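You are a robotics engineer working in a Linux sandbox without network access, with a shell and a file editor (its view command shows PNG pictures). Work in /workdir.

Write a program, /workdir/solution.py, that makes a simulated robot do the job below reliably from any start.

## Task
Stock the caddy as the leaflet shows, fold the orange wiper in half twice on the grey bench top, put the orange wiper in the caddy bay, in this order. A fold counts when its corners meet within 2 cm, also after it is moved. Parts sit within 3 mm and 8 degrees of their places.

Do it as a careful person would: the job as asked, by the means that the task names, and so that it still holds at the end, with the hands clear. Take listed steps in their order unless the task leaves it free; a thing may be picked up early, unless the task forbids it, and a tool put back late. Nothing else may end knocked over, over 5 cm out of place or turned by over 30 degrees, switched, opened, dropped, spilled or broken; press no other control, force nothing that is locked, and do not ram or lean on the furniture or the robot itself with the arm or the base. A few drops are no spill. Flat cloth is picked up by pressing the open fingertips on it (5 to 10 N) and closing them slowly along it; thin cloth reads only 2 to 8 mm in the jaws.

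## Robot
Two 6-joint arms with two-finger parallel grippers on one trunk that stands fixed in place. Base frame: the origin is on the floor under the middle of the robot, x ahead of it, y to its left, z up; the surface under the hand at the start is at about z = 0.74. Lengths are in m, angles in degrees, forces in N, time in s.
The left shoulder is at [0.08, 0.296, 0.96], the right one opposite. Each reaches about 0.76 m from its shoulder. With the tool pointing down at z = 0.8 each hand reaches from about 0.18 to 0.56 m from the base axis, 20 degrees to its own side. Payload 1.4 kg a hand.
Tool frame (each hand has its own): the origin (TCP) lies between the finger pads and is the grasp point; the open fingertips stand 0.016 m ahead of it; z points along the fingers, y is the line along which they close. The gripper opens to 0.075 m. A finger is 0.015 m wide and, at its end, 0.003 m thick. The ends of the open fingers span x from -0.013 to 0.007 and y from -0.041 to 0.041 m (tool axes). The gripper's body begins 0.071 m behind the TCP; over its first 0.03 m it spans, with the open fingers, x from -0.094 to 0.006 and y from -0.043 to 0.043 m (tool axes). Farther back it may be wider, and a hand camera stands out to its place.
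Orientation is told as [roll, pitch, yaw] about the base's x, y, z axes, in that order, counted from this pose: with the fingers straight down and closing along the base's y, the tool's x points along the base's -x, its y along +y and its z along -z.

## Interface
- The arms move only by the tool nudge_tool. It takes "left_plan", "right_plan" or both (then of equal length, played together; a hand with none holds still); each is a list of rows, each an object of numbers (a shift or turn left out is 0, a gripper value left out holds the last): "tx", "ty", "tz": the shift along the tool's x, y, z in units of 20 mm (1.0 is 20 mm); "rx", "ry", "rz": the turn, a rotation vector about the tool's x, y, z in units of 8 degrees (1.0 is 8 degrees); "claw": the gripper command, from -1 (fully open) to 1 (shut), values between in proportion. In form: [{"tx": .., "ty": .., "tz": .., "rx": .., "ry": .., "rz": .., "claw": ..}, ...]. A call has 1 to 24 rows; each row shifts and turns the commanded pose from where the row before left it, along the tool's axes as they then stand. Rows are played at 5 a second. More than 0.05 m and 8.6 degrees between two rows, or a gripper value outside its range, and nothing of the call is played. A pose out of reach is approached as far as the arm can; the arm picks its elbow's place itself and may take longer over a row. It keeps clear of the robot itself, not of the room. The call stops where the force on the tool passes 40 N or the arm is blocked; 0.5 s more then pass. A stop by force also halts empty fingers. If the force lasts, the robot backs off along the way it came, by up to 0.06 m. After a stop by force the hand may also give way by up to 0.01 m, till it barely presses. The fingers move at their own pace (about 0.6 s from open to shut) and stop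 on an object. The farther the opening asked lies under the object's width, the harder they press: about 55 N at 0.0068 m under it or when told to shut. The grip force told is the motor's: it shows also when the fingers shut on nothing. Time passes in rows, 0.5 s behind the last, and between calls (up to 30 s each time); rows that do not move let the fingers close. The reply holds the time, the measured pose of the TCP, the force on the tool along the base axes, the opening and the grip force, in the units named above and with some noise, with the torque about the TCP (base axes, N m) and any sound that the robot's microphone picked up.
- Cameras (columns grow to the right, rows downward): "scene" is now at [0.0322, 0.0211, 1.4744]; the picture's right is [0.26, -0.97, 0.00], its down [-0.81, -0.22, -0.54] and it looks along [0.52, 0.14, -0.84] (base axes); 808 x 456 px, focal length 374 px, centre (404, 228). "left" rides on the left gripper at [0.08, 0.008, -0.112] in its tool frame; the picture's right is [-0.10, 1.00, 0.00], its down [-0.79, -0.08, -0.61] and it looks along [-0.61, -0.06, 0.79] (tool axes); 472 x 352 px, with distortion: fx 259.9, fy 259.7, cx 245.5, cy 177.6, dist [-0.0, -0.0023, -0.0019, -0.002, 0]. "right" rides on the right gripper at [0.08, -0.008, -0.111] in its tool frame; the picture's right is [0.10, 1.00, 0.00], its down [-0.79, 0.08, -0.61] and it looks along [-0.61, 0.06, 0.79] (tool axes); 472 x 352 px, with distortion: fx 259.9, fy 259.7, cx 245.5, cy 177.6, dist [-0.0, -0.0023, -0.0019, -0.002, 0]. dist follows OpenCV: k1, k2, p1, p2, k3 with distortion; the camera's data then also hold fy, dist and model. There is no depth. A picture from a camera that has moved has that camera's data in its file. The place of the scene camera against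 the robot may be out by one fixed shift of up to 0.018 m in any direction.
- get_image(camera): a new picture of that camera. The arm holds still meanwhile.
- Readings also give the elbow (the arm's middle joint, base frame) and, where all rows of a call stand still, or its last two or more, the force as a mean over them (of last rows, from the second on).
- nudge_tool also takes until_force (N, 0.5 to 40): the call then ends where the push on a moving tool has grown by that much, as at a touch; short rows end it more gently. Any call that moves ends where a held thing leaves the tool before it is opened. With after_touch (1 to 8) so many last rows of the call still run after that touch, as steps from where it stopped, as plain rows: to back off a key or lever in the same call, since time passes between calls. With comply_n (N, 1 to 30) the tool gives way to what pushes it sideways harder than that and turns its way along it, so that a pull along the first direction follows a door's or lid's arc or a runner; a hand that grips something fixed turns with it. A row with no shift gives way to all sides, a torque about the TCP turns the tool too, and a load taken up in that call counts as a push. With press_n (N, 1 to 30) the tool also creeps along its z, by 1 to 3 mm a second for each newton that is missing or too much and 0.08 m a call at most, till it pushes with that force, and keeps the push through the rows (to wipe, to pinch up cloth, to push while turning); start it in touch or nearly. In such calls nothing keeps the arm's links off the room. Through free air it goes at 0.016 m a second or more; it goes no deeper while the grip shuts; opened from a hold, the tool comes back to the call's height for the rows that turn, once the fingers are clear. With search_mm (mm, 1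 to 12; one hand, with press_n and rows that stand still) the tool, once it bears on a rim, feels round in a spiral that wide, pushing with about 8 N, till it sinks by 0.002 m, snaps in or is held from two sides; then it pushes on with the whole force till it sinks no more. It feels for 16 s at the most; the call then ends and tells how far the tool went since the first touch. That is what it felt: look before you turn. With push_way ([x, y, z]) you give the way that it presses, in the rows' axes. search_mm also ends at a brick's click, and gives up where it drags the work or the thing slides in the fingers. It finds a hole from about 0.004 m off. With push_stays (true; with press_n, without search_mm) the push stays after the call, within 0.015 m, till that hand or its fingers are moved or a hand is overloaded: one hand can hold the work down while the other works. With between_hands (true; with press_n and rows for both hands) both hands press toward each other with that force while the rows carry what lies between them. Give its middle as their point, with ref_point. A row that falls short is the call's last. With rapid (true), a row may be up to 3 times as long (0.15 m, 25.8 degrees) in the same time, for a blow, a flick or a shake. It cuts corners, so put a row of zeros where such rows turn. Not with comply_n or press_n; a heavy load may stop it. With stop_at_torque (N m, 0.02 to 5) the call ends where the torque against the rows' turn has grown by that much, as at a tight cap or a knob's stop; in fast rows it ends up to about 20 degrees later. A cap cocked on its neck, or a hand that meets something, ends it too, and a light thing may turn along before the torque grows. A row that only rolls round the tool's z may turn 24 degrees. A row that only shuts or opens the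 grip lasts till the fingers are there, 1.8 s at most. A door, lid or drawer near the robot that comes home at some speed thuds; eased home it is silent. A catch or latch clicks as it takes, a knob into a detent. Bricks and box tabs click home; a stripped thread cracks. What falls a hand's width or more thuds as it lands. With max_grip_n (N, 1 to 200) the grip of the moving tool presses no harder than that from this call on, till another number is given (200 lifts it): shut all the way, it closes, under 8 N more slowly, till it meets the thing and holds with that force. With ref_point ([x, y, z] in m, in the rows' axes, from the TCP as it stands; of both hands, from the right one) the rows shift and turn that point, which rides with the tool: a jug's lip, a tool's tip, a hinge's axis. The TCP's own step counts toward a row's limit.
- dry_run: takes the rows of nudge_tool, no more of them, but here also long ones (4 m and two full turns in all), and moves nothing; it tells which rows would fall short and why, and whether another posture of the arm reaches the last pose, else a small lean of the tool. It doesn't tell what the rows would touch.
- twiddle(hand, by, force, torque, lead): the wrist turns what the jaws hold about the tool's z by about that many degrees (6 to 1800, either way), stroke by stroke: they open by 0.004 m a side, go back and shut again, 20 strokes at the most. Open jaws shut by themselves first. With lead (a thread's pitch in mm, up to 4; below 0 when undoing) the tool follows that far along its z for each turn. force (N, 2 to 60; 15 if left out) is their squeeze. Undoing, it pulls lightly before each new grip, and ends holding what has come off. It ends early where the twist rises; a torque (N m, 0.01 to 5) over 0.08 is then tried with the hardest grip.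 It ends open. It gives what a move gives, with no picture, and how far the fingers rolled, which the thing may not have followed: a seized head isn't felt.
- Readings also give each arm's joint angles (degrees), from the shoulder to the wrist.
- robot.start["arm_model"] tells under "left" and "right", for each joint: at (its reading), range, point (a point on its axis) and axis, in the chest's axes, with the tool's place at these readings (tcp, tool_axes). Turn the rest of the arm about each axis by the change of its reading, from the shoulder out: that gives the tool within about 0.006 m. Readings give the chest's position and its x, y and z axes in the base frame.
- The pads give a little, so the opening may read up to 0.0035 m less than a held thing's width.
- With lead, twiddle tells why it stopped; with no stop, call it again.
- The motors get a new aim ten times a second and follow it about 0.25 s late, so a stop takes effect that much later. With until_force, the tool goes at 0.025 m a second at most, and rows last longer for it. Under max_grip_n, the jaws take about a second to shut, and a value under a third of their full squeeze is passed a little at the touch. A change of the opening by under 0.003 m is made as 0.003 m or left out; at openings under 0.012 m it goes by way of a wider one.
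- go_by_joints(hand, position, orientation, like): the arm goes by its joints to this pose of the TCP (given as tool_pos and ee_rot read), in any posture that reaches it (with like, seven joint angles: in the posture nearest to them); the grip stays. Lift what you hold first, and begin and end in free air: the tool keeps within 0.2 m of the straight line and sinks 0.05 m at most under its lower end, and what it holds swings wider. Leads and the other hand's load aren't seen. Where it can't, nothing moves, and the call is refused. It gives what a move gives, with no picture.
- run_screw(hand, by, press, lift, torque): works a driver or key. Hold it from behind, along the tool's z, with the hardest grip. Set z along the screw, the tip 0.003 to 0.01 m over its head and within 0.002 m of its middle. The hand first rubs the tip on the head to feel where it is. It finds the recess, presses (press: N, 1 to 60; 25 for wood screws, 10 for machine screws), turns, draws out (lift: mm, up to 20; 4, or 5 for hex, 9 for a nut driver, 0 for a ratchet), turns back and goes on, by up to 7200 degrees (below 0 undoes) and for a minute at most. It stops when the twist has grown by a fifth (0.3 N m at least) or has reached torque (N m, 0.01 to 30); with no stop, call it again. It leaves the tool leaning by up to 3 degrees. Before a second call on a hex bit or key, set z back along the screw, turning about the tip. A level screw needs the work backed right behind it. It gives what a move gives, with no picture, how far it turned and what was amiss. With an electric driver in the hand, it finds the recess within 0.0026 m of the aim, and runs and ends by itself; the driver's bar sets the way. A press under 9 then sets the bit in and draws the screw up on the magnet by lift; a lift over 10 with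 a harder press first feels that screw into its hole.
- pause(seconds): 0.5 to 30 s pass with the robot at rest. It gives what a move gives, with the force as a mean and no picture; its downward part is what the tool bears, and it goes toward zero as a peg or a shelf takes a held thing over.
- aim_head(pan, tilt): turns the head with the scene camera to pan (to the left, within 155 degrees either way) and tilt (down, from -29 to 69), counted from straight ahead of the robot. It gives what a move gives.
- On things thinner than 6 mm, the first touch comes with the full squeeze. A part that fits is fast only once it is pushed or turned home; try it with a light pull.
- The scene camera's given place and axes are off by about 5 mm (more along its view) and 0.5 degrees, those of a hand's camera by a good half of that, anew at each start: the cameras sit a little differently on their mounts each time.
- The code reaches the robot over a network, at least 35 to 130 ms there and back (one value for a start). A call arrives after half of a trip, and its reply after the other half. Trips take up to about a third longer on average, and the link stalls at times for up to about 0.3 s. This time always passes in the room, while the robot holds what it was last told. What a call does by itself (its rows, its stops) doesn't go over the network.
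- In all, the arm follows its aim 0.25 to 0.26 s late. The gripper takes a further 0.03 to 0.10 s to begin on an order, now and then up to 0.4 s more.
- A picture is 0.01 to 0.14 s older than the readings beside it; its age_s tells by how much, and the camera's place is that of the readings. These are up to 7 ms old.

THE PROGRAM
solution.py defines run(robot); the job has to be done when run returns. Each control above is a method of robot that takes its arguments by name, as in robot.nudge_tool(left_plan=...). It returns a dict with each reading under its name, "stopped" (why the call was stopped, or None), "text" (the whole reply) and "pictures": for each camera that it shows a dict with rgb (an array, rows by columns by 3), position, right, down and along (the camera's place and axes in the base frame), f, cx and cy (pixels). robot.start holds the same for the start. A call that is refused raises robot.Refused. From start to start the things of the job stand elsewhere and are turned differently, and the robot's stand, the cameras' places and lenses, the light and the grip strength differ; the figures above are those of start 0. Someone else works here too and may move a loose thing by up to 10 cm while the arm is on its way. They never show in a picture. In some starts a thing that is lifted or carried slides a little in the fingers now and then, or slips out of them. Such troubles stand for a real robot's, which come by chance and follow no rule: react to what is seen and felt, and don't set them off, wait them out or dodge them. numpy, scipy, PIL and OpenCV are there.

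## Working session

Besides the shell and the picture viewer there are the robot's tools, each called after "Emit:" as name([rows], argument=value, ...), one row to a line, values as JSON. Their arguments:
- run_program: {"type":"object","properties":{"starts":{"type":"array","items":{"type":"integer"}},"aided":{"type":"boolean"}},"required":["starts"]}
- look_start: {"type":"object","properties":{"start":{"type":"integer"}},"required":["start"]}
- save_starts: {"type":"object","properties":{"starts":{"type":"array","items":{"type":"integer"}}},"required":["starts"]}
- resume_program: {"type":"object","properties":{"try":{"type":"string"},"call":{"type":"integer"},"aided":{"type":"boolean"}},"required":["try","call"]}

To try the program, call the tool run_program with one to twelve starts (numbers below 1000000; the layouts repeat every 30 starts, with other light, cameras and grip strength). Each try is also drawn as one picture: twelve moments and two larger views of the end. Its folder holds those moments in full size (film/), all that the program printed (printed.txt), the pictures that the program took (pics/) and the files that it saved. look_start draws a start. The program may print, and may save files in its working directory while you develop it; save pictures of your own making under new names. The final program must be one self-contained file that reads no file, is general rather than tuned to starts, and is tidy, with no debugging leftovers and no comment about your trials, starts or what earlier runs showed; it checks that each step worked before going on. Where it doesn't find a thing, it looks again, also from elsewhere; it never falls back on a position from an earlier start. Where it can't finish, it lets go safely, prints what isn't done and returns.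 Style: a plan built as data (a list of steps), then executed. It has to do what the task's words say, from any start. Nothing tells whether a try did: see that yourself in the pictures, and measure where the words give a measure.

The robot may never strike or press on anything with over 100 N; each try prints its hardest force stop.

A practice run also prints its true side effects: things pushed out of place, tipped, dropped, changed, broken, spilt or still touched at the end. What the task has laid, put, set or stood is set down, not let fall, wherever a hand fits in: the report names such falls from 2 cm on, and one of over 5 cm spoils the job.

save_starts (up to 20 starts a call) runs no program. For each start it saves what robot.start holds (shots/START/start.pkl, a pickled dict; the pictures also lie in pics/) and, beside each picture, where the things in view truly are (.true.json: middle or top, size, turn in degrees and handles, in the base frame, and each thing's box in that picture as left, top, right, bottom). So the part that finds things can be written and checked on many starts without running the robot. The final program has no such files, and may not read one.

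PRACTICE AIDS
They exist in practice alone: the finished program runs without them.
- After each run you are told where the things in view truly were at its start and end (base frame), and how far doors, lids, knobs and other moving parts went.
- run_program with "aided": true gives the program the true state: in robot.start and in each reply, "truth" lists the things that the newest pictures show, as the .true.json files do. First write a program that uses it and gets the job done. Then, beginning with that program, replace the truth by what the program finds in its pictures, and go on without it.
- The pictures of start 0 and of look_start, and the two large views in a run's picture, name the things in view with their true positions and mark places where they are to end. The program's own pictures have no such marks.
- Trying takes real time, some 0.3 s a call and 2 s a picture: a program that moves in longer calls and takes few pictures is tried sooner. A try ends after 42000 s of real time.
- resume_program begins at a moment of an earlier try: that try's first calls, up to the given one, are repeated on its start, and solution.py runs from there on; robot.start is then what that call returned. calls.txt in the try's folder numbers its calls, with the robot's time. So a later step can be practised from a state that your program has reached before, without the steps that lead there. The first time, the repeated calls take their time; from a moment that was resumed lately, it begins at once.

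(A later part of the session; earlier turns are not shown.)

View /workdir/view/v.png

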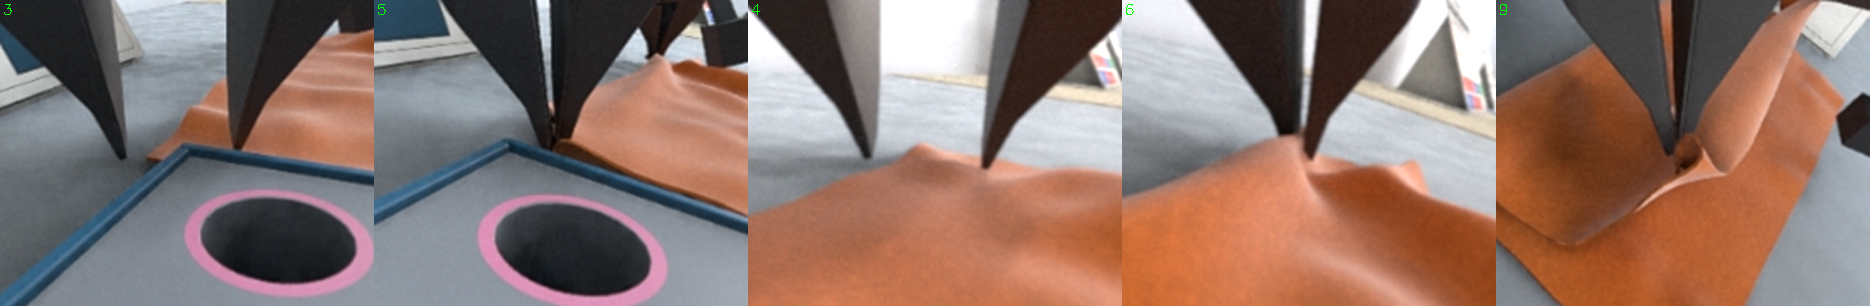

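```bash
cd /workdir/dev; grep -n "^def cover" -A22 src/35_parts.py; python3 - <<'E'
f='src/20_view.py'; s=open(f).read()
s=s.replace("""        self.read = self.slack = self.tool = self.opening = None
""","""        self.read = self.slack = self.tool = self.opening = None
        self.arms_in_view = []
""")
s=s.replace('''    def sample(self, pixels''','''    def hidden(self, points):
        """Which points an arm may hide, other than the one that carries the camera."""
        rays, hidden = unit(points - self.eye), np.zeros(points.shape[:-1], bool)
        for middles, radii in self.arms_in_view:
            ahead = rays @ (middles - self.eye).T
            aside = ((middles - self.eye) ** 2).sum(1) - ahead**2
            hidden |= ((aside < (1.3 * radii + 0.005) ** 2) & (ahead > 0)
                       & (ahead < np.linalg.norm(points - self.eye, axis=-1, keepdims=True))).any(-1)
        return hidden

    def sample(self, pixels''')
open(f,'w').write(s)
f='src/10_arm.py'; s=open(f).read()
s=s.replace("""        dbg_view(self, camera, view)  #dbg
""","""        view.arms_in_view = [balls_at(hand, arm.pose, arm.opening) for hand, arm in self.arms.items() if hand != camera]
        dbg_view(self, camera, view)  #dbg
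""")
open(f,'w').write(s)
f='src/60_wiper.py'; s=open(f).read()
s=s.replace("""    core = largest_patch(ndimage.binary_opening(orange, np.ones((5, 5))))
    if core.sum() < 250:""","""    core = ndimage.binary_opening(orange, np.ones((4, 4)))
    if core.sum() < 250:""")
s=s.replace('''    """The wiper's outline as if it all lay at one height, counter-clockwise from above."""

    def __init__(self, view, z=WIPER_Z):
''','''    """The wiper's outline as if it all lay at one height, counter-clockwise from above.

    With near, it is the outline of the piece that shows most around that point.
    """

    def __init__(self, view, near=None, z=WIPER_Z):
''')
s=s.replace("""        self.mask = ndimage.binary_fill_holes(largest_patch(mask))
""","""        around = True if near is None else np.linalg.norm(WIPER_CHART.points(near[2]) - near, axis=-1) < 0.07
        self.mask = ndimage.binary_fill_holes(largest_patch(mask, around))
""")
s=s.replace("""self.points) > 0.5
        self.area""","""self.points) > 0.5
        self.sure &= ~view.hidden(self.points)
        self.area""")
s=s.replace("""            if not all(self.sure[side[:25]].all() for side in sides):""","""            if not all(self.sure[side[5:22]].all() for side in sides):""")
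s=s[:s.index("    def offset_from")].rstrip()+'''


def corners_seen(views, near, inward):
    """The square corners that pictures show near a point, with the cloth on their inward side."""
    corners = []
    for view in views:
        with suppress(Trouble):
            found = [corner for corner in Outline(view, near).corners if np.linalg.norm(corner.point - near) < 0.07
                     and abs(corner.angle - 90) < 20 and unit(corner.ways.sum(0)) @ unit(inward) > 0.9]
            dbg('seen', view.n, [(c.point[:2], round(c.angle), c.lengths, round(c.blunt, 3)) for c in found])  #dbg
            corners += found
    return corners


'''
open(f,'w').write(s)
f='src/20_view.py'; s=open(f).read()
s=s.replace('''def largest_patch(mask):
    labels, count = ndimage.label(mask)
    return labels == 1 + np.argmax(np.bincount(labels.ravel())[1:]) if count else mask
''','''def largest_patch(mask, within=True):
    """The patch of a mask that has most cells within another."""
    labels = ndimage.label(mask)[0]
    counts = np.bincount(labels[mask & within], minlength=1)
    return mask & (labels == counts.argmax())
''')
open(f,'w').write(s)
f='src/00_head.py'; s=open(f).read()
s=s.replace("from dataclasses","from contextlib import suppress\nfrom dataclasses")
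open(f,'w').write(s)
f='src/66_folding.py'; s=open(f).read()
a=s.index("    rig.look('scene'); W('top')"); b=s.index("    height = 2 * fold.plies")
s=s[:a]+'''    W('top')  #dbg
    views = [rig.look(camera) for camera in ("scene", *SIDE)]
    lead_wiper(rig, room, fold.track((-0.012, 0.14), (0.003, 0.105), (0.03, 0.07), (0.06, 0.045)), fold.axes)
    W('hover')  #dbg
    views += [rig.look(camera) for camera in ("scene", *SIDE)]
    goals = {}
    for hand, end in fold.ends.items():
        seen = corners_seen(views, end + HALF_SIDE * fold.way, unit(fold.ends[other(hand)] - end) - fold.way)
        if not seen:
            raise Trouble("the corner to fold onto is not seen")
        goals[hand] = fold.tip_for(hand, np.median([corner.point for corner in seen], 0))
        dbg('goal', hand, goals[hand], fold.offsets[hand])  #dbg
'''+s[b:]
open(f,'w').write(s)
E
python3 build.py c17.py 25
```

```text
176:def cover(view, pose, hand=None, parts=(), grow=2):
177-    """A test for pixels that a hand's own fingers or these parts take up in a view."""
178-    mask = np.zeros(view.rgb.shape[:2], np.uint8)
179-    solids = []
180-    if hand is not None:
181-        tool, opening = hand
182-        for side in (-1, 1):
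183-            solids.append(carry(tool, [(x, side * (opening / 2 + out), z) for z, far_x, thick in FINGER_SHAPE
184-                                       for x in (0.007, far_x) for out in (0, thick)]))
185-        solids.append(carry(tool, list(product((-0.094, 0.008), (-0.06, 0.06), (-0.062, -0.1)))))
186-    around = level(np.arange(0, 360, 20.0))
187-    for part in parts:
188-        rings = [around * radius + UP * height for height, radius in zip(part.kind.heights, part.kind.radii)]
189-        solids += [carry(frame_about(part), np.r_[low, high]) for low, high in zip(rings, rings[1:])]
190-    for solid in solids:
191-        if ((solid - pose[:3, 3]) @ pose[:3, 2] > 0.01).all():
192-            cv2.fillConvexPoly(mask, cv2.convexHull(np.round(view.project(solid, pose)).astype(np.int32)), 1)
193-    mask = cv2.dilate(mask, np.ones((2 * grow + 1,) * 2, np.uint8))
194-
195-    def hidden(pixels):
196-        cells = np.clip(np.round(pixels), 0, np.array(mask.shape[::-1]) - 1).astype(int)
197-        return mask[cells[..., 1], cells[..., 0]] > 0
198-
```

Emit:
resume_program(try="025_start25", call=95, aided=true)

```text
start 25: the program ran to its end; ended at 254 s after 60 calls; force stops 0; side effects: press wiper is still touched; picture: runs/045_start25/film.png
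truly, at the start (base frame, m): oil bottle middle [0.507, 0.265, 0.784], turned -85.0 degrees; spirit bottle middle [0.41, 0.229, 0.778], turned -69.0 degrees; grease pot middle [0.462, 0.385, 0.764], turned 4.0 degrees; polish bottle middle [0.58, 0.252, 0.774], turned -128.0 degrees; swab tube middle [0.555, 0.142, 0.78], turned 46.0 degrees; brass brush middle [0.453, 0.217, 0.781], turned -90.0 degrees; go gauge middle [0.301, 0.254, 0.773], turned -85.0 degrees; loupe middle [0.197, 0.29, 0.761], turned 62.0 degrees; no-go gauge middle [0.254, 0.328, 0.773], turned -67.0 degrees; bristle brush middle [0.225, 0.215, 0.781], turned -93.0 degrees; orange wiper middle [0.373, -0.197, 0.763], its own corners [[0.375, -0.222, 0.741], [0.304, -0.263, 0.741], [0.411, -0.177, 0.748], [0.425, -0.092, 0.741]], 23% lying open; grey bench top top [0.498, -0.16, 0.74], turned -90.0 degrees; caddy bay top [0.298, 0.055, 0.744], turned -90.0 degrees; care caddy middle [0.348, 0.055, 0.752], turned -90.0 degrees; leaflet middle [0.707, -0.02, 0.873], turned -88.0 degrees
truly, at the end (base frame, m): oil bottle middle [0.507, 0.265, 0.784], turned -85.0 degrees; spirit bottle middle [0.41, 0.229, 0.778], turned -69.0 degrees; grease pot middle [0.462, 0.385, 0.764], turned 4.0 degrees; polish bottle middle [0.58, 0.252, 0.774], turned -128.0 degrees; swab tube middle [0.555, 0.142, 0.78], turned 46.0 degrees; brass brush middle [0.453, 0.217, 0.781], turned -90.0 degrees; loupe middle [0.197, 0.29, 0.761], turned 62.0 degrees; no-go gauge middle [0.254, 0.328, 0.773], turned -67.0 degrees; bristle brush middle [0.225, 0.215, 0.781], turned -93.0 degrees; orange wiper middle [0.332, -0.207, 0.754], its own corners [[0.342, -0.254, 0.796], [0.339, -0.225, 0.797], [0.428, -0.278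, 0.754], [0.436, -0.255, 0.741]], 28% lying open; grey bench top top [0.498, -0.16, 0.74], turned -90.0 degrees; caddy bay top [0.298, 0.055, 0.744], turned -90.0 degrees; care caddy middle [0.348, 0.055, 0.752], turned -90.0 degrees; leaflet middle [0.707, -0.02, 0.873], turned -88.0 degrees
```

```bash
cd /workdir/dev; R=$(ls ../runs | tail -1); X='flat\|corners\|seen.*\[\]$\|touch\|chosen' ./L.sh $R 6 0.9 8; grep -c "out of reach" ../runs/$R/moves.txt
```

```text
[c12 t200.3] closed {'left': (([-0.1, -2.1,  0.6]), 0.0019), 'right': (([ 1.5, -0.8, -2.1]), 0.0019)}
[c14 t200.3] wiper closed [[0.233, -0.096, 0.744], [0.505, -0.093, 0.748], [0.537, -0.37, 0.747], [0.271, -0.386, 0.741]] 0.93 0.757 sides [0.292 0.272 0.279 0.267]
[c17 t207.7] wiper hanging [[0.284, -0.333, 0.794], [0.322, -0.325, 1.048], [0.591, -0.33, 1.05], [0.57, -0.351, 0.777]] 0.11 1.056 sides [0.287 0.257 0.269 0.275]
[c18 t211.4] wiper top [[0.288, -0.241, 0.746], [0.319, -0.09, 0.926], [0.594, -0.085, 0.926], [0.577, -0.25, 0.741]] 0.56 0.933 sides [0.289 0.237 0.275 0.248]
[c22 t214.3] wiper hover [[0.288, -0.241, 0.746], [0.322, -0.168, 0.791], [0.597, -0.173, 0.791], [0.577, -0.248, 0.742]] 0.49 0.8 sides [0.289 0.092 0.275 0.092]
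[c25 t214.3] seen 8 [(([ 0.2824, -0.2426]), 81, ([0.288, 0.08 ]), (0.005))]
[c25 t214.3] seen 12 [(([ 0.2868, -0.2452]), 86, ([0.288, 0.14 ]), (0.004))]
[c25 t214.3] goal left [ 0.3031 -0.218   0.742 ] [0.0185 0.0259 0.    ]
[c25 t214.3] seen 9 [(([ 0.5757, -0.2536]), 101, ([0.08 , 0.092]), (0.003))]
[c25 t214.3] seen 13 [(([ 0.5842, -0.2511]), 87, ([0.076, 0.04 ]), (0.007))]
[c25 t214.3] goal right [ 0.5667 -0.2269  0.742 ] [-0.0133  0.0254  0.    ]
[c31 t221.8] placed {'left': ([ 3.7, -1. , 10.1]), 'right': ([-2. , -0.7,  4.3])}
[c31 t221.8] wiper placed [[0.288, -0.242, 0.746], [0.306, -0.217, 0.755], [0.582, -0.223, 0.745], [0.577, -0.249, 0.741]] 0.41 0.775 sides [0.289 0.032 0.276 0.027]
[c39 t231.2] strip 0.0389 [([0.284, -0.267], 86, [0.272, 0.12], 0.004), ([0.585, -0.252], 93, [0.104, 0.128], 0.002), ([0.612, -0.134], 34, [0.192, 0.032], 0.022), ([0.272, -0.149], 90, [0.116, 0.196], 0.003)]
[c39 t231.2] wiper strip [[0.288, -0.266, 0.745], [0.309, -0.227, 0.747], [0.585, -0.252, 0.745], [0.577, -0.245, 0.741]] 0.44 0.772 sides [0.29  0.044 0.277 0.011]
[c39 t231.2] strip fold1 err [0.0443 0.0114] all 0.2973
[c49 t247.0] closed {'left': (([-6.9, -1. , -0.2]), 0.003), 'right': (([-5.4,  8.3,  2.5]), 0.0027)}
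[c51 t247.0] wiper closed [[0.304, -0.25, 0.759], [0.304, -0.225, 0.754], [0.568, -0.237, 0.769], [0.577, -0.243, 0.741]] 0.41 0.769 sides [0.274 0.025 0.265 0.03 ]
[c53 t251.3] wiper top [[0.263, -0.257, 0.933], [0.261, -0.228, 0.933], [0.43, -0.28, 0.743], [0.436, -0.255, 0.741]] 0.29 0.941 sides [0.258 0.029 0.26  0.026]
[c57 t254.0] wiper hover [[0.341, -0.254, 0.796], [0.339, -0.225, 0.797], [0.428, -0.278, 0.754], [0.436, -0.255, 0.741]] 0.28 0.808 sides [0.11  0.029 0.112 0.028]
[c60 t254.0] Traceback (most recent call last):
  File "solution.py", line 1769, in run
    try: _run(Rec(robot))
         ~~~~^^^^^^^^^^^^
  File "solution.py", line 1764, in run
    o=survey(rig,'strip'); fold_second(rig,room,o)
                           ~~~~~~~~~~~^^^^^^^^^^^^
  File "solution.py", line 1693, in fold_second
    turn_over(rig, room, fold)
  File "solution.py", line 1655, in turn_over
    raise Trouble("the corner to fold onto is not seen")
<run_path>.Trouble: the corner to fold onto is not seen

0
```

View /workdir/view/v.png

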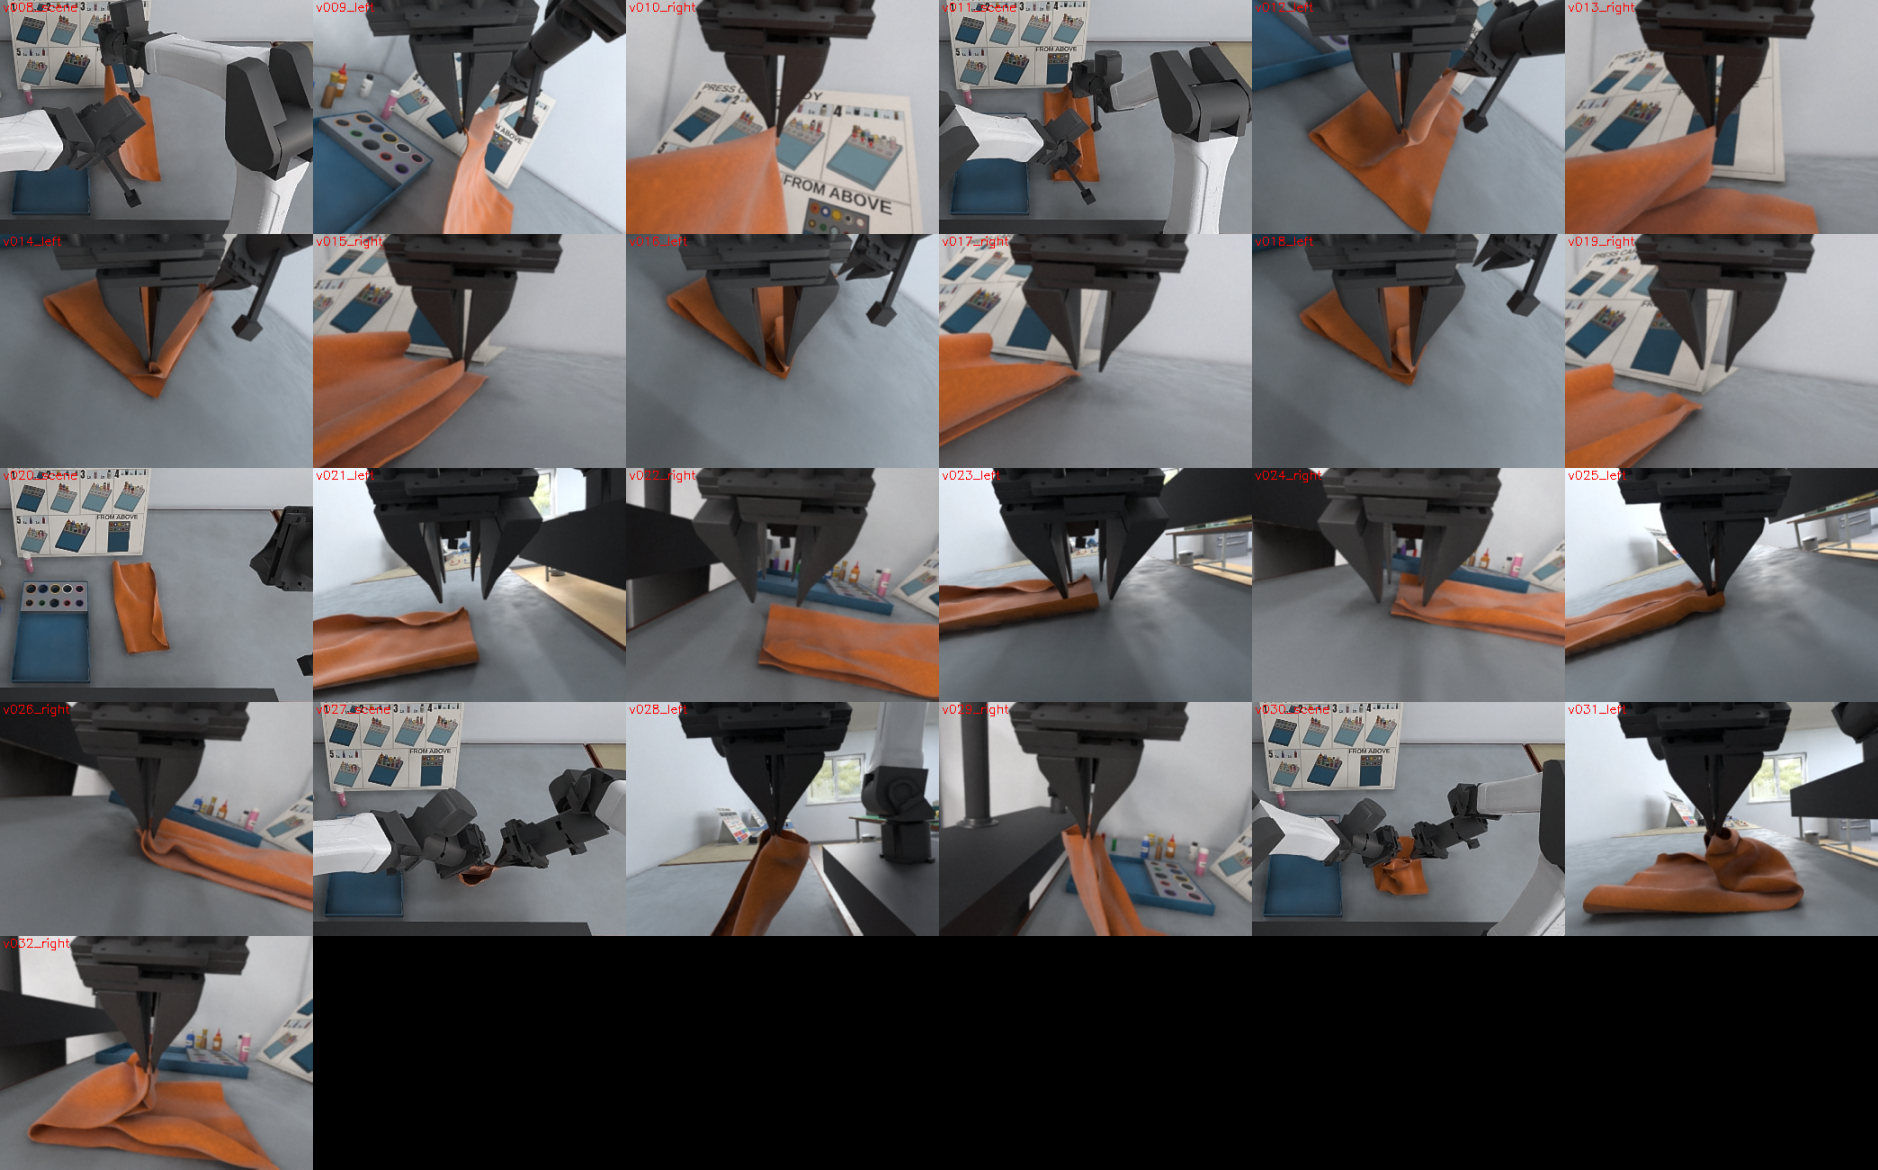

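```bash
cd /workdir/dev; cp src/62_handling.py old_handling.py; cp src/66_folding.py old_fold2.py
cat > src/62_handling.py <<'E'
# ---------------------------------------------------------------- handling the wiper

PINCH_OPENING = 0.036
PLY = 0.002


@dataclass
class Pinch:
    """A grip on flat cloth: the place between the open fingertips and the way from the first to the second.

    Without plies, both fingertips stand on the cloth and draw its top ply into a pleat. With plies, the
    first stands on the bench beyond a hem and pushes that many plies up against the second. draw is how
    the hand moves while it closes, so as not to pull at the rest of the cloth. facing, if given, tells
    which way round the hand has to stand.
    """

    place: np.ndarray
    way: np.ndarray
    draw: np.ndarray
    plies: int = 0
    cost: float = 0.0
    facing: np.ndarray = None

    def moved(self, motion):
        turn = motion[:3, :3]
        return replace(self, place=carry(motion, self.place), way=turn @ self.way, draw=turn @ self.draw,
                       facing=None if self.facing is None else turn @ self.facing)


@dataclass
class Hold:
    """A pinch and the hand's heading and lean for it."""

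    pinch: Pinch
    heading: float
    lean: float
    cost: float = 0.0

    @property
    def axes(self):
        return tool_axes(self.heading, self.lean)

    def pose(self, opening=PINCH_OPENING):
        pinch, stack = self.pinch, self.pinch.plies * PLY
        roll = min((stack - 0.0008) / max(opening, 0.001), 0.24) if pinch.plies else 0
        axes = Rotation.from_rotvec(np.cross(pinch.way, UP) * roll).as_matrix() @ self.axes
        return at_tip(pinch.place + pinch.draw * (1 - opening / PINCH_OPENING) + UP * max(stack - PLY, 0) / 2, axes)

    def moved(self, motion):
        return replace(self, pinch=self.pinch.moved(motion), heading=self.heading + heading_of(motion[:3, 0]))


def taking(start, turn, end):
    """The level motion that takes one point to another and turns about it."""
    return pose_of(end) @ turn_about_z(turn) @ pose_of(-start)


def tips(rig, hands=SIDE):
    return {hand: tip_of(rig.arms[hand].pose) for hand in hands}


def holds_for(room, hand, pinch):
    """The ways in which a hand can take a pinch, the cheapest first."""
    radial = heading_of(pinch.place - arm_root(hand))
    holds = [Hold(replace(pinch, facing=level(heading)), heading, lean,
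                  pinch.cost + (lean / 25) ** 2 + (wrapped(heading - radial) / 70) ** 4)
             for heading in heading_of(pinch.way) + np.array([-90, 90]) for lean in range(-20, 56, 5)
             if pinch.facing is None or pinch.facing @ level(heading) > 0]
    poses = np.array([[hold.pose(), hold.pose(0), shifted(hold.pose(), 0.04 * UP)] for hold in holds])
    points, axes = poses[..., :3, 3], poses[..., :3, :3]
    fits = in_reach(hand, points, axes, spare=0.015, room=7).all(1)
    crowded = crowding(room.clearance(arm_balls(hand, points, axes, PINCH_OPENING)).min(1), 0.015)
    return sorted((replace(hold, cost=hold.cost + more) for hold, fit, more in zip(holds, fits, crowded)
                   if fit and more < 100), key=lambda hold: hold.cost)


def arms_apart(holds):
    return len(holds) == 1 or balls_apart(*(balls_at(hand, hold.pose(0)) for hand, hold in holds.items())) > 0.022


def choose_holds(room, pinches, motion=None):
    """The cheapest hold for each hand, out of several pinches, that keeps the arms apart.

    With a motion, only pinches count that the hand can also undo after it.
    """
    options = {hand: [] for hand in pinches}
    for hand, pinch in ((hand, pinch) for hand, some in pinches.items() for pinch in some):
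        for _, holds in groupby(sorted(holds_for(room, hand, pinch), key=lambda hold: hold.heading), lambda hold: hold.heading):
            holds = list(holds)
            later = holds if motion is None else holds_for(room, hand, holds[0].pinch.moved(motion))
            options[hand] += [replace(hold, cost=hold.cost + later[0].cost) for hold in holds if later]
    cheapest = [sorted(some, key=lambda hold: hold.cost)[:100] for some in options.values()]
    for holds in sorted(product(*cheapest), key=lambda holds: sum(hold.cost for hold in holds)):
        if arms_apart(dict(zip(options, holds))):
            dbg('chosen', [(round(h.cost, 1), round(h.heading), h.lean, h.pinch.place[:2]) for h in holds])  #dbg
            return dict(zip(options, holds))
    raise Trouble("the hands cannot take the wiper where it lies")


def hover_over(rig, room, holds, height):
    travel(rig, room, {hand: shifted(hold.pose(), height * UP) for hand, hold in holds.items()}, opening=PINCH_OPENING)


def touch_down(rig, poses, weights):
    """Bring fingertips straight down until they press with their weights; returns how far off they are."""
    rig.settle({hand: shifted(pose, 0.009 * UP) for hand, pose in poses.items()}, within=0.002, step=0.02)
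    rig.press({hand: [shifted(pose, z * UP) for z in (0.006, 0.003, 0.001, 0, 0)] for hand, pose in poses.items()},
              {hand: [-share * weights[hand] * UP for share in (0, 0, 0, 0.5, 1)] for hand in poses})
    misses = {hand: tips(rig)[hand] - tip_of(pose) for hand, pose in poses.items()}
    dbg('touch', {hand: (np.round(1e3 * misses[hand], 1), rig.arms[hand].force) for hand in poses})  #dbg
    return {hand: np.clip(miss, (-0.01, -0.01, -0.004), (0.01, 0.01, 0.03)) for hand, miss in misses.items()}


def slide_jaws(rig, holds, weights, last):
    """Open or close the jaws along the cloth while the fingertips press on it."""
    for _ in range(3):
        first = max((rig.arms[hand].opening for hand in holds), key=lambda opening: abs(opening - last))
        openings = np.linspace(first, last, int(abs(first - last) / 0.0035) + 2)[1:]
        drags = np.minimum(0.55, 30 * np.abs(openings - last)) * np.sign(first - last) / (PINCH_OPENING / 2)
        ways = {hand: [hold.pose(opening) for opening in openings] for hand, hold in holds.items()}
        forces = {hand: [weights[hand] * (drag * hold.pinch.draw - UP) for drag in drags] for hand, hold in holds.items()}
        if not rig.press(ways, forces, dict.fromkeys(holds, openings), rest=2):
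            break
    dbg('slid', {hand: (np.round(1e3 * (tips(rig)[hand] - tip_of(hold.pose(last))), 1), rig.arms[hand].opening) for hand, hold in holds.items()})  #dbg
    [rig.look(hand) for hand in holds]; W('slid')  #dbg


def close_on(rig, holds):
    """Press the fingertips on the cloth and close them along it; returns the holds as they came about."""
    weights = {hand: 4.0 if hold.pinch.plies else 7.0 for hand, hold in holds.items()}
    misses = touch_down(rig, {hand: hold.pose() for hand, hold in holds.items()}, weights)
    slide_jaws(rig, {hand: hold.moved(pose_of(misses[hand])) for hand, hold in holds.items()}, weights, 0)
    rig.shift(dict.fromkeys(holds, 0.025 * UP), step=0.013)
    if min(rig.arms[hand].opening for hand in holds) < 0.001:
        raise Trouble("the fingers did not catch the wiper")
    return {hand: hold.moved(pose_of(at_height(misses[hand], 0))) for hand, hold in holds.items()}


def open_on(rig, holds):
    """Set the held cloth down, undo the pinches as they were made and rise."""
    weights = dict.fromkeys(holds, 2.0)
    misses = touch_down(rig, {hand: hold.pose(0) for hand, hold in holds.items()}, weights)
    [rig.look(hand) for hand in holds]; W('placed')  #dbg
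    slide_jaws(rig, {hand: hold.moved(pose_of(misses[hand] * UP)) for hand, hold in holds.items()}, weights, PINCH_OPENING)
    rig.shift(dict.fromkeys(holds, 0.03 * UP), step=0.015)


def lead_wiper(rig, room, tracks, ends=None, step=0.025, **options):
    """Lead fingertips along equally long lists of points while the hands turn toward end axes."""
    wishes = {}
    for hand, track in tracks.items():
        start = rig.arms[hand].pose
        end = at_tip(track[-1], ends[hand] if ends else start[:3, :3])
        shares = np.arange(1, len(track) + 1) / len(track)
        wishes[hand] = [at_tip(point, turning(hand, start, end, share)) for point, share in zip(track, shares)]
    follow(rig, room, wishes, step=step, **options)
    if any(rig.arms[hand].opening < 0.0008 for hand in tracks):
        raise Trouble("the wiper slipped out of the fingers")


def line(start, end, count):
    return np.linspace(start, end, count + 1)[1:]


def raise_wiper(rig, room, tops, axes):
    """Lift the held cloth off the bench and bring the fingertips to their tops."""
    starts = tips(rig, tops)
    first, last = (np.mean(list(each.values()), 0) for each in (starts, tops))
    shares = line(0, 1, 8)
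    middles = first + (last - first) * np.c_[shares**2, shares**2, np.minimum(1.3 * shares, 1)]
    tracks = {}
    for hand in tops:
        out, goal = starts[hand] - first, tops[hand] - last
        turns = heading_of(out) + wrapped(heading_of(goal) - heading_of(out)) * np.clip(2 * shares - 1, 0, 1)
        spans = line(np.linalg.norm(out[:2]), np.linalg.norm(goal[:2]), 8)
        tracks[hand] = middles + level(turns) * spans[:, None] + shares[:, None] * goal[2] * UP
    lead_wiper(rig, room, tracks, axes, step=0.03, rest=4)


def stretch(rig, longest):
    """Move the right hand away from the left until the cloth is taut; returns how far apart they are."""
    left, right = rig.arms["left"], rig.arms["right"]
    way = unit(np.subtract(*tips(rig).values()))
    for _ in range(12):
        span = np.linalg.norm(np.subtract(*tips(rig).values()))
        dbg('span', round(span, 4), round((right.force - left.force) @ way, 1))  #dbg
        if (right.force - left.force) @ way > 3.5 or span > longest:
            break
        rig.shift({"right": -0.012 * way}, step=0.006, rest=2)
    return span


def park(rig, room, hands=SIDE):
    travel(rig, room, {hand: park_pose(hand) for hand in hands})


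E
cat > src/66_folding.py <<'E'
# ---------------------------------------------------------------- folding the wiper

HALF_SIDE = 0.146
# Where a held corner passes: how far ahead of the crease, and how high.
HANGING = 0.22, 0.315
DRAWING = (0.19, 0.295), (0.15, 0.275), (0.10, 0.25), (0.04, 0.22), (-0.015, 0.20)
TURNING = (-0.02, 0.165), (-0.016, 0.135), (0.02, 0.115), (0.06, 0.085), (0.10, 0.05)
LANDING = (0.125, 0.03), (HALF_SIDE, 0.014)


@dataclass
class Hem:
    """A straight edge of the wiper: the corner for each hand, and the way from the edge into the cloth."""

    corners: dict
    inward: np.ndarray

    def __post_init__(self):
        across = np.cross(UP, self.along("left"))
        self.inward = across * np.sign(across @ self.inward)

    def along(self, hand):
        return unit(at_height(self.corners[other(hand)] - self.corners[hand], 0))

    def moved(self, motion):
        return Hem({hand: carry(motion, corner) for hand, corner in self.corners.items()}, motion[:3, :3] @ self.inward)

    def onto(self, hem, hand="left"):
        """The motion that takes one of this hem's corners onto that of another hem."""
        return taking(self.corners[hand], heading_of(hem.inward) - heading_of(self.inward), hem.corners[hand])

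    def pleats(self, hand):
        """Pinches of the top ply as close in a corner as both fingertips find room."""
        axes, pinches = np.array([self.along(hand), self.inward]), []
        for turn in range(-15, 76, 15):
            way = level(-turn)[:2]
            draw = np.abs(way) * PINCH_OPENING / 2
            place = 0.005 + draw + 0.004 * np.abs(way[::-1])
            pinches.append(Pinch(self.corners[hand] + place @ axes, way @ axes, draw @ axes, cost=(turn / 45) ** 2))
        return pinches

    def clips(self, hand, plies):
        """Pinches of several plies across the hem, for hands that face each other."""
        pin = self.corners[hand] + 0.014 * self.along(hand) + 0.025 * self.inward
        draws = {turn: level(heading_of(self.inward) + turn) * PINCH_OPENING / 2 for turn in range(-20, 21, 10)}
        return [Pinch(pin - draw, unit(draw), draw, plies, (turn / 12) ** 2, self.along(hand)) for turn, draw in draws.items()]

    def seen_in(self, views, within):
        """The hem as pictures show it; a corner that they hide is placed by the other one."""
        seen = {hand: corners_seen(views, corner, self.along(hand) + self.inward, within)
                for hand, corner in self.corners.items()}
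        points = {hand: np.median([corner.point for corner in some], 0) for hand, some in seen.items() if some}
        if not points:
            raise Trouble("the corners of the wiper are not where they should be")
        for hand in set(SIDE) - set(points):
            ways = [max(corner.ways, key=lambda way: way @ self.along(other(hand))) for corner in seen[other(hand)]]
            points[hand] = points[other(hand)] + unit(np.sum(ways, 0)) * np.linalg.norm(np.subtract(*self.corners.values()))
        dbg('hem', points)  #dbg
        return Hem({hand: points[hand] for hand in SIDE}, self.inward)


@dataclass
class HeldHem:
    """A hem as it lay when the hands took it, and their holds."""

    hem: Hem
    holds: dict

    def holds_at(self, room, goal):
        """The holds that set the hem down on a goal."""
        return choose_holds(room, {hand: [hold.pinch.moved(self.hem.onto(goal, hand))] for hand, hold in self.holds.items()})

    def track(self, goal, stations):
        """Fingertip places that take the corners through stations of a fold onto a goal."""
        tracks = {}
        for hand, hold in self.holds.items():
            offset = hold.pinch.place + hold.pinch.draw - self.hem.corners[hand]
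            start, inset = goal.corners[hand] + goal.along(hand) * (offset @ self.hem.along(hand)), offset @ self.hem.inward
            tracks[hand] = [start + (HALF_SIDE - ahead) * goal.inward + up * UP
                            + inset * unit(max(0.1 - up, 0) * goal.inward - max(up - 0.03, 0) * UP) for ahead, up in stations]
        return tracks


def take_hem(rig, room, hem, plies, goal):
    """Take a hem at both corners in a way that lets the hands set it down on a goal."""
    holds = choose_holds(room, {hand: hem.clips(hand, plies) if plies else hem.pleats(hand) for hand in SIDE}, hem.onto(goal))
    hover_over(rig, room, holds, 0.05)
    seen = hem.seen_in([rig.look(hand) for hand in SIDE], 0.025)
    return HeldHem(seen, close_on(rig, {hand: hold.moved(pose_of(seen.corners[hand] - hem.corners[hand]))
                                        for hand, hold in holds.items()}))


def fold_in_half(rig, room, hem, plies, goal):
    """Lift the cloth by a hem, draw its lower half onto the bench up to a goal and lay the hem on it."""
    held = take_hem(rig, room, hem, plies, goal)
    axes = {hand: hold.axes for hand, hold in held.holds_at(room, goal).items()}
    raise_wiper(rig, room, {hand: track[0] for hand, track in held.track(goal, [HANGING]).items()}, axes)
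    rig.look('scene'); W('hanging')  #dbg
    lead_wiper(rig, room, held.track(goal, DRAWING), axes)
    W('top')  #dbg
    views = [rig.look(camera) for camera in ("scene", *SIDE)]
    goal = goal.seen_in(views, 0.06)
    lead_wiper(rig, room, held.track(goal, TURNING), axes)
    W('hover')  #dbg
    goal = goal.seen_in(views + [rig.look(camera) for camera in ("scene", *SIDE)], 0.02)
    holds = held.holds_at(room, goal.moved(pose_of(max(plies, 1) * PLY * UP)))
    lead_wiper(rig, room, held.track(goal, LANDING), {hand: hold.pose(0)[:3, :3] for hand, hold in holds.items()}, step=0.015)
    open_on(rig, holds)
    park(rig, room)
    return goal


def folding_place(room):
    """Where the hems of the first fold are to meet: beside the caddy, in reach of both hands."""
    near = np.array([max(room.front + 0.03, 0.30), room.caddy[1, 3] - CADDY_HALF[0] - 0.025 - HALF_SIDE, WIPER_Z])
    return Hem({"left": near, "right": near + 2 * HALF_SIDE * level(0)}, level(90))


def hem_toward(outline, heading, left):
    """The side of a four-cornered outline that faces a heading; left is +1 or -1, the left hand's side of that."""
    corners = {hand: outline.corner_near(outline.farthest(heading + 45 * left * side)).point for hand, side in SIDE.items()}
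    return Hem(corners, -level(heading))


E
python3 - <<'E'
f='src/60_wiper.py'; s=open(f).read()
s=s.replace("def corners_seen(views, near, inward):","def corners_seen(views, near, inward, within):").replace("if np.linalg.norm(corner.point - near) < 0.07\n","if np.linalg.norm(corner.point - near) < within\n")
open(f,'w').write(s)
f='src/00_head.py'; s=open(f).read()
s=s.replace("from itertools import product","from itertools import groupby, product")
open(f,'w').write(s)
E
cat > f4.py <<'E'
from mock import *
quiet(); Hem.seen_in=lambda s,*a:s
for cx,cy in ((.348,.055),(.498,.055),(.448,.205)):
    print('----',cx,cy); room=dev_room(pose_of([cx,cy,0])); rig=MockRig(); g=folding_place(room); x0,y0,_=g.corners['left']
    try: fold_in_half(rig,room,g,0,g)
    except Trouble as e: print('TROUBLE',e)
    report(rig,room,8 if cx>.49 else 0)
    h=hem_toward(FakeOutline(x0,x0+.295,y0,y0+.145),180,-1)
    try: fold_in_half(rig,room,h,2,h)
    except Trouble as e: print('TROUBLE',e)
    report(rig,room,0)
E
python3 build.py; python3 f4.py | sed 's/np.float64//g;s/array//g'
```

```text
---- 0.348 0.055
chosen [((4.1), -75, 35, ([ 0.3234, -0.2525])), ((16.0), 255, -20, ([ 0.5686, -0.2525]))]
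chosen [((4.1), -75, 35, ([ 0.3234, -0.2525])), ((16.0), 255, -20, ([ 0.5686, -0.2525]))]
chosen [((4.1), -75, 35, ([ 0.3234, -0.2525])), ((16.0), 255, -20, ([ 0.5686, -0.2525]))]
rows 125 worst spare,clear,gap [0.0141 0.0109 0.0273]
chosen [((1.7), -90, 30, ([ 0.307, -0.135])), ((5.2), 90, 35, ([ 0.307, -0.252]))]
chosen [((1.7), -90, 30, ([ 0.307, -0.135])), ((5.2), 90, 35, ([ 0.307, -0.252]))]
chosen [((1.7), -90, 30, ([ 0.307, -0.135])), ((5.2), 90, 35, ([ 0.307, -0.252]))]
rows 116 worst spare,clear,gap [0.0235 0.0252 0.0269]
---- 0.498 0.055
chosen [((5.3), -75, 40, ([ 0.3614, -0.2525])), ((7.3), 75, 40, ([ 0.6066, -0.2525]))]
chosen [((5.3), -75, 40, ([ 0.3614, -0.2525])), ((7.3), 75, 40, ([ 0.6066, -0.2525]))]
chosen [((5.3), -75, 40, ([ 0.3614, -0.2525])), ((7.3), 75, 40, ([ 0.6066, -0.2525]))]
0 tip[0.29 0.29 1.13] hd-0 tilt55>-0 sp0.161 cl0.081|tip[ 0.29 -0.29  1.13] hd0 tilt55>0 sp0.161 cl0.176 gap0.459
8 tip[0.32 0.05 1.01] hd-35 tilt40>-27 sp0.155 cl0.089|tip[ 0.43 -0.27  1.01] hd36 tilt40>27 sp0.150 cl0.176 gap0.234
16 tip[ 0.35 -0.19  0.9 ] hd-54 tilt61>-73 sp0.135 cl0.125|tip[ 0.57 -0.26  0.9 ] hd70 tilt40>61 sp0.053 cl0.120 gap0.115
24 tip[ 0.36 -0.25  0.79] hd-75 tilt41>-75 sp0.027 cl0.078|tip[ 0.61 -0.25  0.79] hd76 tilt40>74 sp0.018 cl0.066 gap0.018
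32 tip[ 0.38 -0.25  0.75] hd-75 tilt41>-75 sp0.024 cl0.040|tip[ 0.59 -0.25  0.75] hd75 tilt40>74 sp0.039 cl0.040 gap0.039
40 tip[ 0.38 -0.26  0.89] hd-53 tilt56>-92 sp0.020 cl0.116|tip[ 0.59 -0.26  0.89] hd81 tilt43>67 sp0.037 cl0.107 gap0.061
48 tip[ 0.38 -0.31  1.04] hd-15 tilt82>-92 sp0.026 cl0.140|tip[ 0.59 -0.31  1.04] hd96 tilt51>53 sp0.026 cl0.138 gap0.060
56 tip[ 0.38 -0.27  1.01] hd-26 tilt75>-87 sp0.054 cl0.167|tip[ 0.59 -0.27  1.  ] hd92 tilt48>58 sp0.032 cl0.137 gap0.070
64 tip[ 0.38 -0.12  0.93] hd-72 tilt44>-77 sp0.085 cl0.174|tip[ 0.59 -0.12  0.94] hd83 tilt44>65 sp0.033 cl0.115 gap0.061
72 tip[ 0.38 -0.16  0.83] hd-75 tilt41>-75 sp0.086 cl0.097|tip[ 0.59 -0.16  0.83] hd78 tilt41>71 sp0.046 cl0.093 gap0.051
80 tip[ 0.38 -0.25  0.76] hd-75 tilt41>-75 sp0.023 cl0.052|tip[ 0.59 -0.25  0.76] hd75 tilt40>74 sp0.038 cl0.052 gap0.036
88 tip[ 0.38 -0.25  0.75] hd-75 tilt41>-75 sp0.025 cl0.042|tip[ 0.6  -0.25  0.75] hd75 tilt40>74 sp0.034 cl0.042 gap0.039
96 tip[ 0.36 -0.26  0.75] hd-75 tilt41>-75 sp0.029 cl0.042|tip[ 0.61 -0.25  0.75] hd76 tilt40>74 sp0.021 cl0.042 gap0.029
104 tip[ 0.36 -0.22  0.89] hd-56 tilt65>-76 sp0.126 cl0.100|tip[ 0.59 -0.25  0.89] hd77 tilt42>63 sp0.048 cl0.110 gap0.104
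112 tip[0.33 0.02 1.  ] hd-39 tilt39>-31 sp0.146 cl0.107|tip[ 0.45 -0.27  1.  ] hd40 tilt39>31 sp0.140 cl0.190 gap0.212
120 tip[0.29 0.26 1.11] hd-5 tilt53>-3 sp0.166 cl0.053|tip[ 0.31 -0.29  1.11] hd5 tilt53>3 sp0.166 cl0.171 gap0.438
122 tip[0.29 0.29 1.13] hd0 tilt55>0 sp0.161 cl0.081|tip[ 0.29 -0.29  1.13] hd-0 tilt55>-0 sp0.161 cl0.176 gap0.459
rows 123 worst spare,clear,gap [0.0148 0.0321 0.0147]
chosen [((1.7), -90, 30, ([ 0.345, -0.135])), ((5.4), 90, 35, ([ 0.345, -0.252]))]
chosen [((1.7), -90, 30, ([ 0.345, -0.135])), ((5.4), 90, 35, ([ 0.345, -0.252]))]
chosen [((1.7), -90, 30, ([ 0.345, -0.135])), ((5.4), 90, 35, ([ 0.345, -0.252]))]
rows 116 worst spare,clear,gap [0.0135 0.028  0.0269]
---- 0.448 0.205
chosen [((1.6), -90, 30, ([ 0.323, -0.107])), ((2.9), 75, 25, ([ 0.5686, -0.1025]))]
chosen [((1.6), -90, 30, ([ 0.323, -0.107])), ((2.9), 75, 25, ([ 0.5686, -0.1025]))]
chosen [((1.6), -90, 30, ([ 0.323, -0.107])), ((2.9), 75, 25, ([ 0.5686, -0.1025]))]
rows 117 worst spare,clear,gap [0.0184 0.0417 0.0157]
chosen [((1.7), -90, 30, ([0.307, 0.015])), ((2.5), 90, 35, ([ 0.307, -0.102]))]
chosen [((2.2), -90, 35, ([0.307, 0.015])), ((2.0), 90, 30, ([ 0.307, -0.102]))]
chosen [((2.2), -90, 35, ([0.307, 0.015])), ((2.0), 90, 30, ([ 0.307, -0.102]))]
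rows 116 worst spare,clear,gap [0.0685 0.03   0.0269]
```

```bash
cd /workdir/dev; python3 - <<'E'
s=open('dbg.py').read()
s=s.replace("""    return Room(caddy,cx-0.19,cy+0.385,((cx+(0.27 if cx<0.37 else 0.235),cy-0.36,0.7),(cx+0.5,cy+0.22,1.06)),""","""    lx,ly=_D.truth['leaflet']['middle'][:2] if 'leaflet' in _D.truth else (cx+0.35,cy-0.08)
    return Room(caddy,cx-0.19,cy+0.385,((lx-0.1,ly-0.215,0.7),(cx+0.5,ly+0.215,1.02)),""")
open('dbg.py','w').write(s)
E
python3 - <<'E'
import json; t=json.load(open('/workdir/shots/25/pics/000_scene.true.json'))['things']; print([x for x in t if x['name']=='leaflet'])
E
cat > c18.py <<'E'
def spread_out(rig,room,hem):
    goal=folding_place(room)
    holds=choose_holds(room,{h:hem.pleats(h) for h in SIDE}); hover_over(rig,room,holds,0.03); held=HeldHem(hem,close_on(rig,holds))
    axes={h:tool_axes(heading_of(goal.corners[h]-arm_root(h)),40) for h in SIDE}
    raise_wiper(rig,room,{h:t[0] for h,t in held.track(goal,[HANGING]).items()},axes)
    lead_wiper(rig,room,held.track(goal,DRAWING+((-0.02,0.15),(0.0,0.10),(0.01,0.05),(0.0,0.03))),axes)
    rig.shift(dict.fromkeys(SIDE,0.002*UP),opening=0.03,rest=2); rig.shift(dict.fromkeys(SIDE,0.04*UP)); park(rig,room)
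def run(robot):
    rig,caddy=dev_setup(robot,park=False); rig.look('scene'); room=dev_room(caddy); room.parts={}
    travel(rig,room,{k:park_pose(k) for k in SIDE},opening=0.04)
    o=survey(rig,'flat'); spread_out(rig,room,hem_toward(o,0,1)); g=folding_place(room)
    o=survey(rig,'spread'); fold_in_half(rig,room,g.seen_in([rig.look('scene')],0.07),0,g)
    o=survey(rig,'strip'); h=hem_toward(o,180,-1); fold_in_half(rig,room,h,2,h)
    o=survey(rig,'square')
E
python3 build.py c18.py 25
```

```text
[{'name': 'leaflet', 'centre': [0.707, -0.02, 0.873], 'size': [0.42, 0.193, 0.265], 'yaw': -88.0, 'tilt': 0, 'foot_top_z': [0.74, 1.005], 'box': [401, 42, 591, 187]}]
```

Emit:
resume_program(try="025_start25", call=95, aided=true)

```text
start 25: the program ran to its end; ended at 238 s after 30 calls; force stops 0; side effects: press wiper is still touched; picture: runs/046_start25/film.png
truly, at the start (base frame, m): oil bottle middle [0.507, 0.265, 0.784], turned -85.0 degrees; spirit bottle middle [0.41, 0.229, 0.778], turned -69.0 degrees; grease pot middle [0.462, 0.385, 0.764], turned 4.0 degrees; polish bottle middle [0.58, 0.252, 0.774], turned -128.0 degrees; swab tube middle [0.555, 0.142, 0.78], turned 46.0 degrees; brass brush middle [0.453, 0.217, 0.781], turned -90.0 degrees; go gauge middle [0.301, 0.254, 0.773], turned -85.0 degrees; loupe middle [0.197, 0.29, 0.761], turned 62.0 degrees; no-go gauge middle [0.254, 0.328, 0.773], turned -67.0 degrees; bristle brush middle [0.225, 0.215, 0.781], turned -93.0 degrees; orange wiper middle [0.373, -0.197, 0.763], its own corners [[0.375, -0.222, 0.741], [0.304, -0.263, 0.741], [0.411, -0.177, 0.748], [0.425, -0.092, 0.741]], 23% lying open; grey bench top top [0.498, -0.16, 0.74], turned -90.0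 degrees; caddy bay top [0.298, 0.055, 0.744], turned -90.0 degrees; care caddy middle [0.348, 0.055, 0.752], turned -90.0 degrees; leaflet middle [0.707, -0.02, 0.873], turned -88.0 degrees
truly, at the end (base frame, m): oil bottle middle [0.507, 0.265, 0.784], turned -85.0 degrees; spirit bottle middle [0.41, 0.229, 0.778], turned -69.0 degrees; grease pot middle [0.462, 0.385, 0.764], turned 4.0 degrees; polish bottle middle [0.58, 0.252, 0.774], turned -128.0 degrees; swab tube middle [0.555, 0.142, 0.78], turned 46.0 degrees; brass brush middle [0.453, 0.217, 0.781], turned -90.0 degrees; go gauge middle [0.301, 0.254, 0.773], turned -85.0 degrees; no-go gauge middle [0.254, 0.328, 0.773], turned -67.0 degrees; orange wiper middle [0.429, -0.155, 0.751], its own corners [[0.289, -0.223, 0.748], [0.353, -0.103, 0.764], [0.561, -0.099, 0.741], [0.523, -0.259, 0.75]], 46% lying open; grey bench top top [0.498, -0.16, 0.74], turned -90.0 degrees; leaflet middle [0.707, -0.02, 0.873], turned -88.0 degrees; care caddy middle [0.348, 0.055, 0.752], turned -90.0 degrees
```

```bash
cd /workdir/dev; R=$(ls ../runs | tail -1); X='flat\|corners\|seen.*\[\]$' ./L.sh $R 7 0.8 4; grep -c "out of reach" ../runs/$R/moves.txt
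```

```text
[c3 t185.5] chosen [((5.4), -10, 40, ([ 0.5104, -0.0986])), ((0.1), 5, 5, ([ 0.5359, -0.3426]))]
[c8 t196.6] touch {'left': (([-0.9,  0.1, -1. ]), ([-1.2,  0.7,  9.1])), 'right': (([-2.2,  0.5, -2.8]), ([-0.6, -1. ,  6.7]))}
[c9 t199.8] slid {'left': (([1.9, 4. , 0. ]), 0.0022), 'right': (([-1.3, -3.9,  0.8]), 0.0014)}
[c11 t199.8] wiper slid [[0.233, -0.095, 0.744], [0.521, -0.099, 0.741], [0.545, -0.338, 0.742], [0.271, -0.385, 0.741]] 0.93 0.758 sides [0.292 0.288 0.24  0.278]
[c18 t220.8] spread 0.0412 [([0.286, -0.223], 90, [0.096, 0.104], 0.004), ([0.558, -0.263], 96, [0.132, 0.208], 0.004), ([0.568, -0.097], 96, [0.04, 0.068], 0.007), ([0.367, -0.085], 124, [0.056, 0.052], 0.001), ([0.314, -0.104], 
[c18 t220.8] wiper spread [[0.289, -0.223, 0.747], [0.354, -0.103, 0.764], [0.558, -0.09, 0.741], [0.56, -0.26, 0.741]] 0.49 0.792 sides [0.274 0.138 0.206 0.17 ]
[c18 t220.8] spread fold1 err [0.1375 0.17  ] all 0.3001
[c19 t220.8] seen 5 [(([ 0.558, -0.263]), 96, ([0.132, 0.204]), (0.005))]
[c19 t220.8] hem {'right': ([ 0.558, -0.263,  0.742]), 'left': ([ 0.2661, -0.2567,  0.742 ])}
[c19 t220.8] chosen [((3.6), -76, 30, ([ 0.2898, -0.2437])), ((7.4), 269, 0, ([ 0.5352, -0.2535]))]
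[c22 t227.7] seen 7 [(([ 0.5615, -0.2622]), 94, ([0.08 , 0.196]), (0.003))]
[c22 t227.7] hem {'right': ([ 0.5615, -0.2622,  0.742 ]), 'left': ([ 0.2696, -0.2543,  0.742 ])}
[c26 t233.4] touch {'left': (([ 0.4,  2.7, -1.6]), ([0.4, 2.2, 9.4])), 'right': (([-3.7, -1.1, -2.7]), ([-0.9, -0.5,  7.3]))}
[c27 t236.7] slid {'left': (([-6.6, -1.5, -0.4]), 0.0), 'right': (([-0.8,  0.8,  0.8]), 0.0019)}
[c29 t236.7] wiper slid [[0.289, -0.224, 0.745], [0.354, -0.103, 0.764], [0.56, -0.096, 0.741], [0.529, -0.259, 0.741]] 0.46 0.792 sides [0.243 0.139 0.207 0.166]
[c30 t238.1] ~~~^^^^^^^^^^^^
  File "solution.py", line 1805, in run
    o=survey(rig,'spread'); fold_in_half(rig,room,g.seen_in([rig.look('scene')],0.07),0,g)
                            ~~~~~~~~~~~~^^^^^^^^^^^^^^^^^^^^^^^^^^^^^^^^^^^^^^^^^^^^^^^^^^
  File "solution.py", line 1697, in fold_in_half
    held = take_hem(rig, room, hem, plies, goal)
  File "solution.py", line 1691, in take_hem
                         ~~~~~~~~^^^^^^^^^^^^^^^^^^^^^^^^^^^^^^^^^^^^^^^^^^^^^^^^^^^^^^^^^^^^^^^^^^^^^^^^
                                        for hand, hold in holds.items()}))
                                        ^^^^^^^^^^^^^^^^^^^^^^^^^^^^^^^^^
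  File "solution.py", line 1541, in close_on
    raise Trouble("the fingers did not catch the wiper")
<run_path>.Trouble: the fingers did not catch the wiper

0
```

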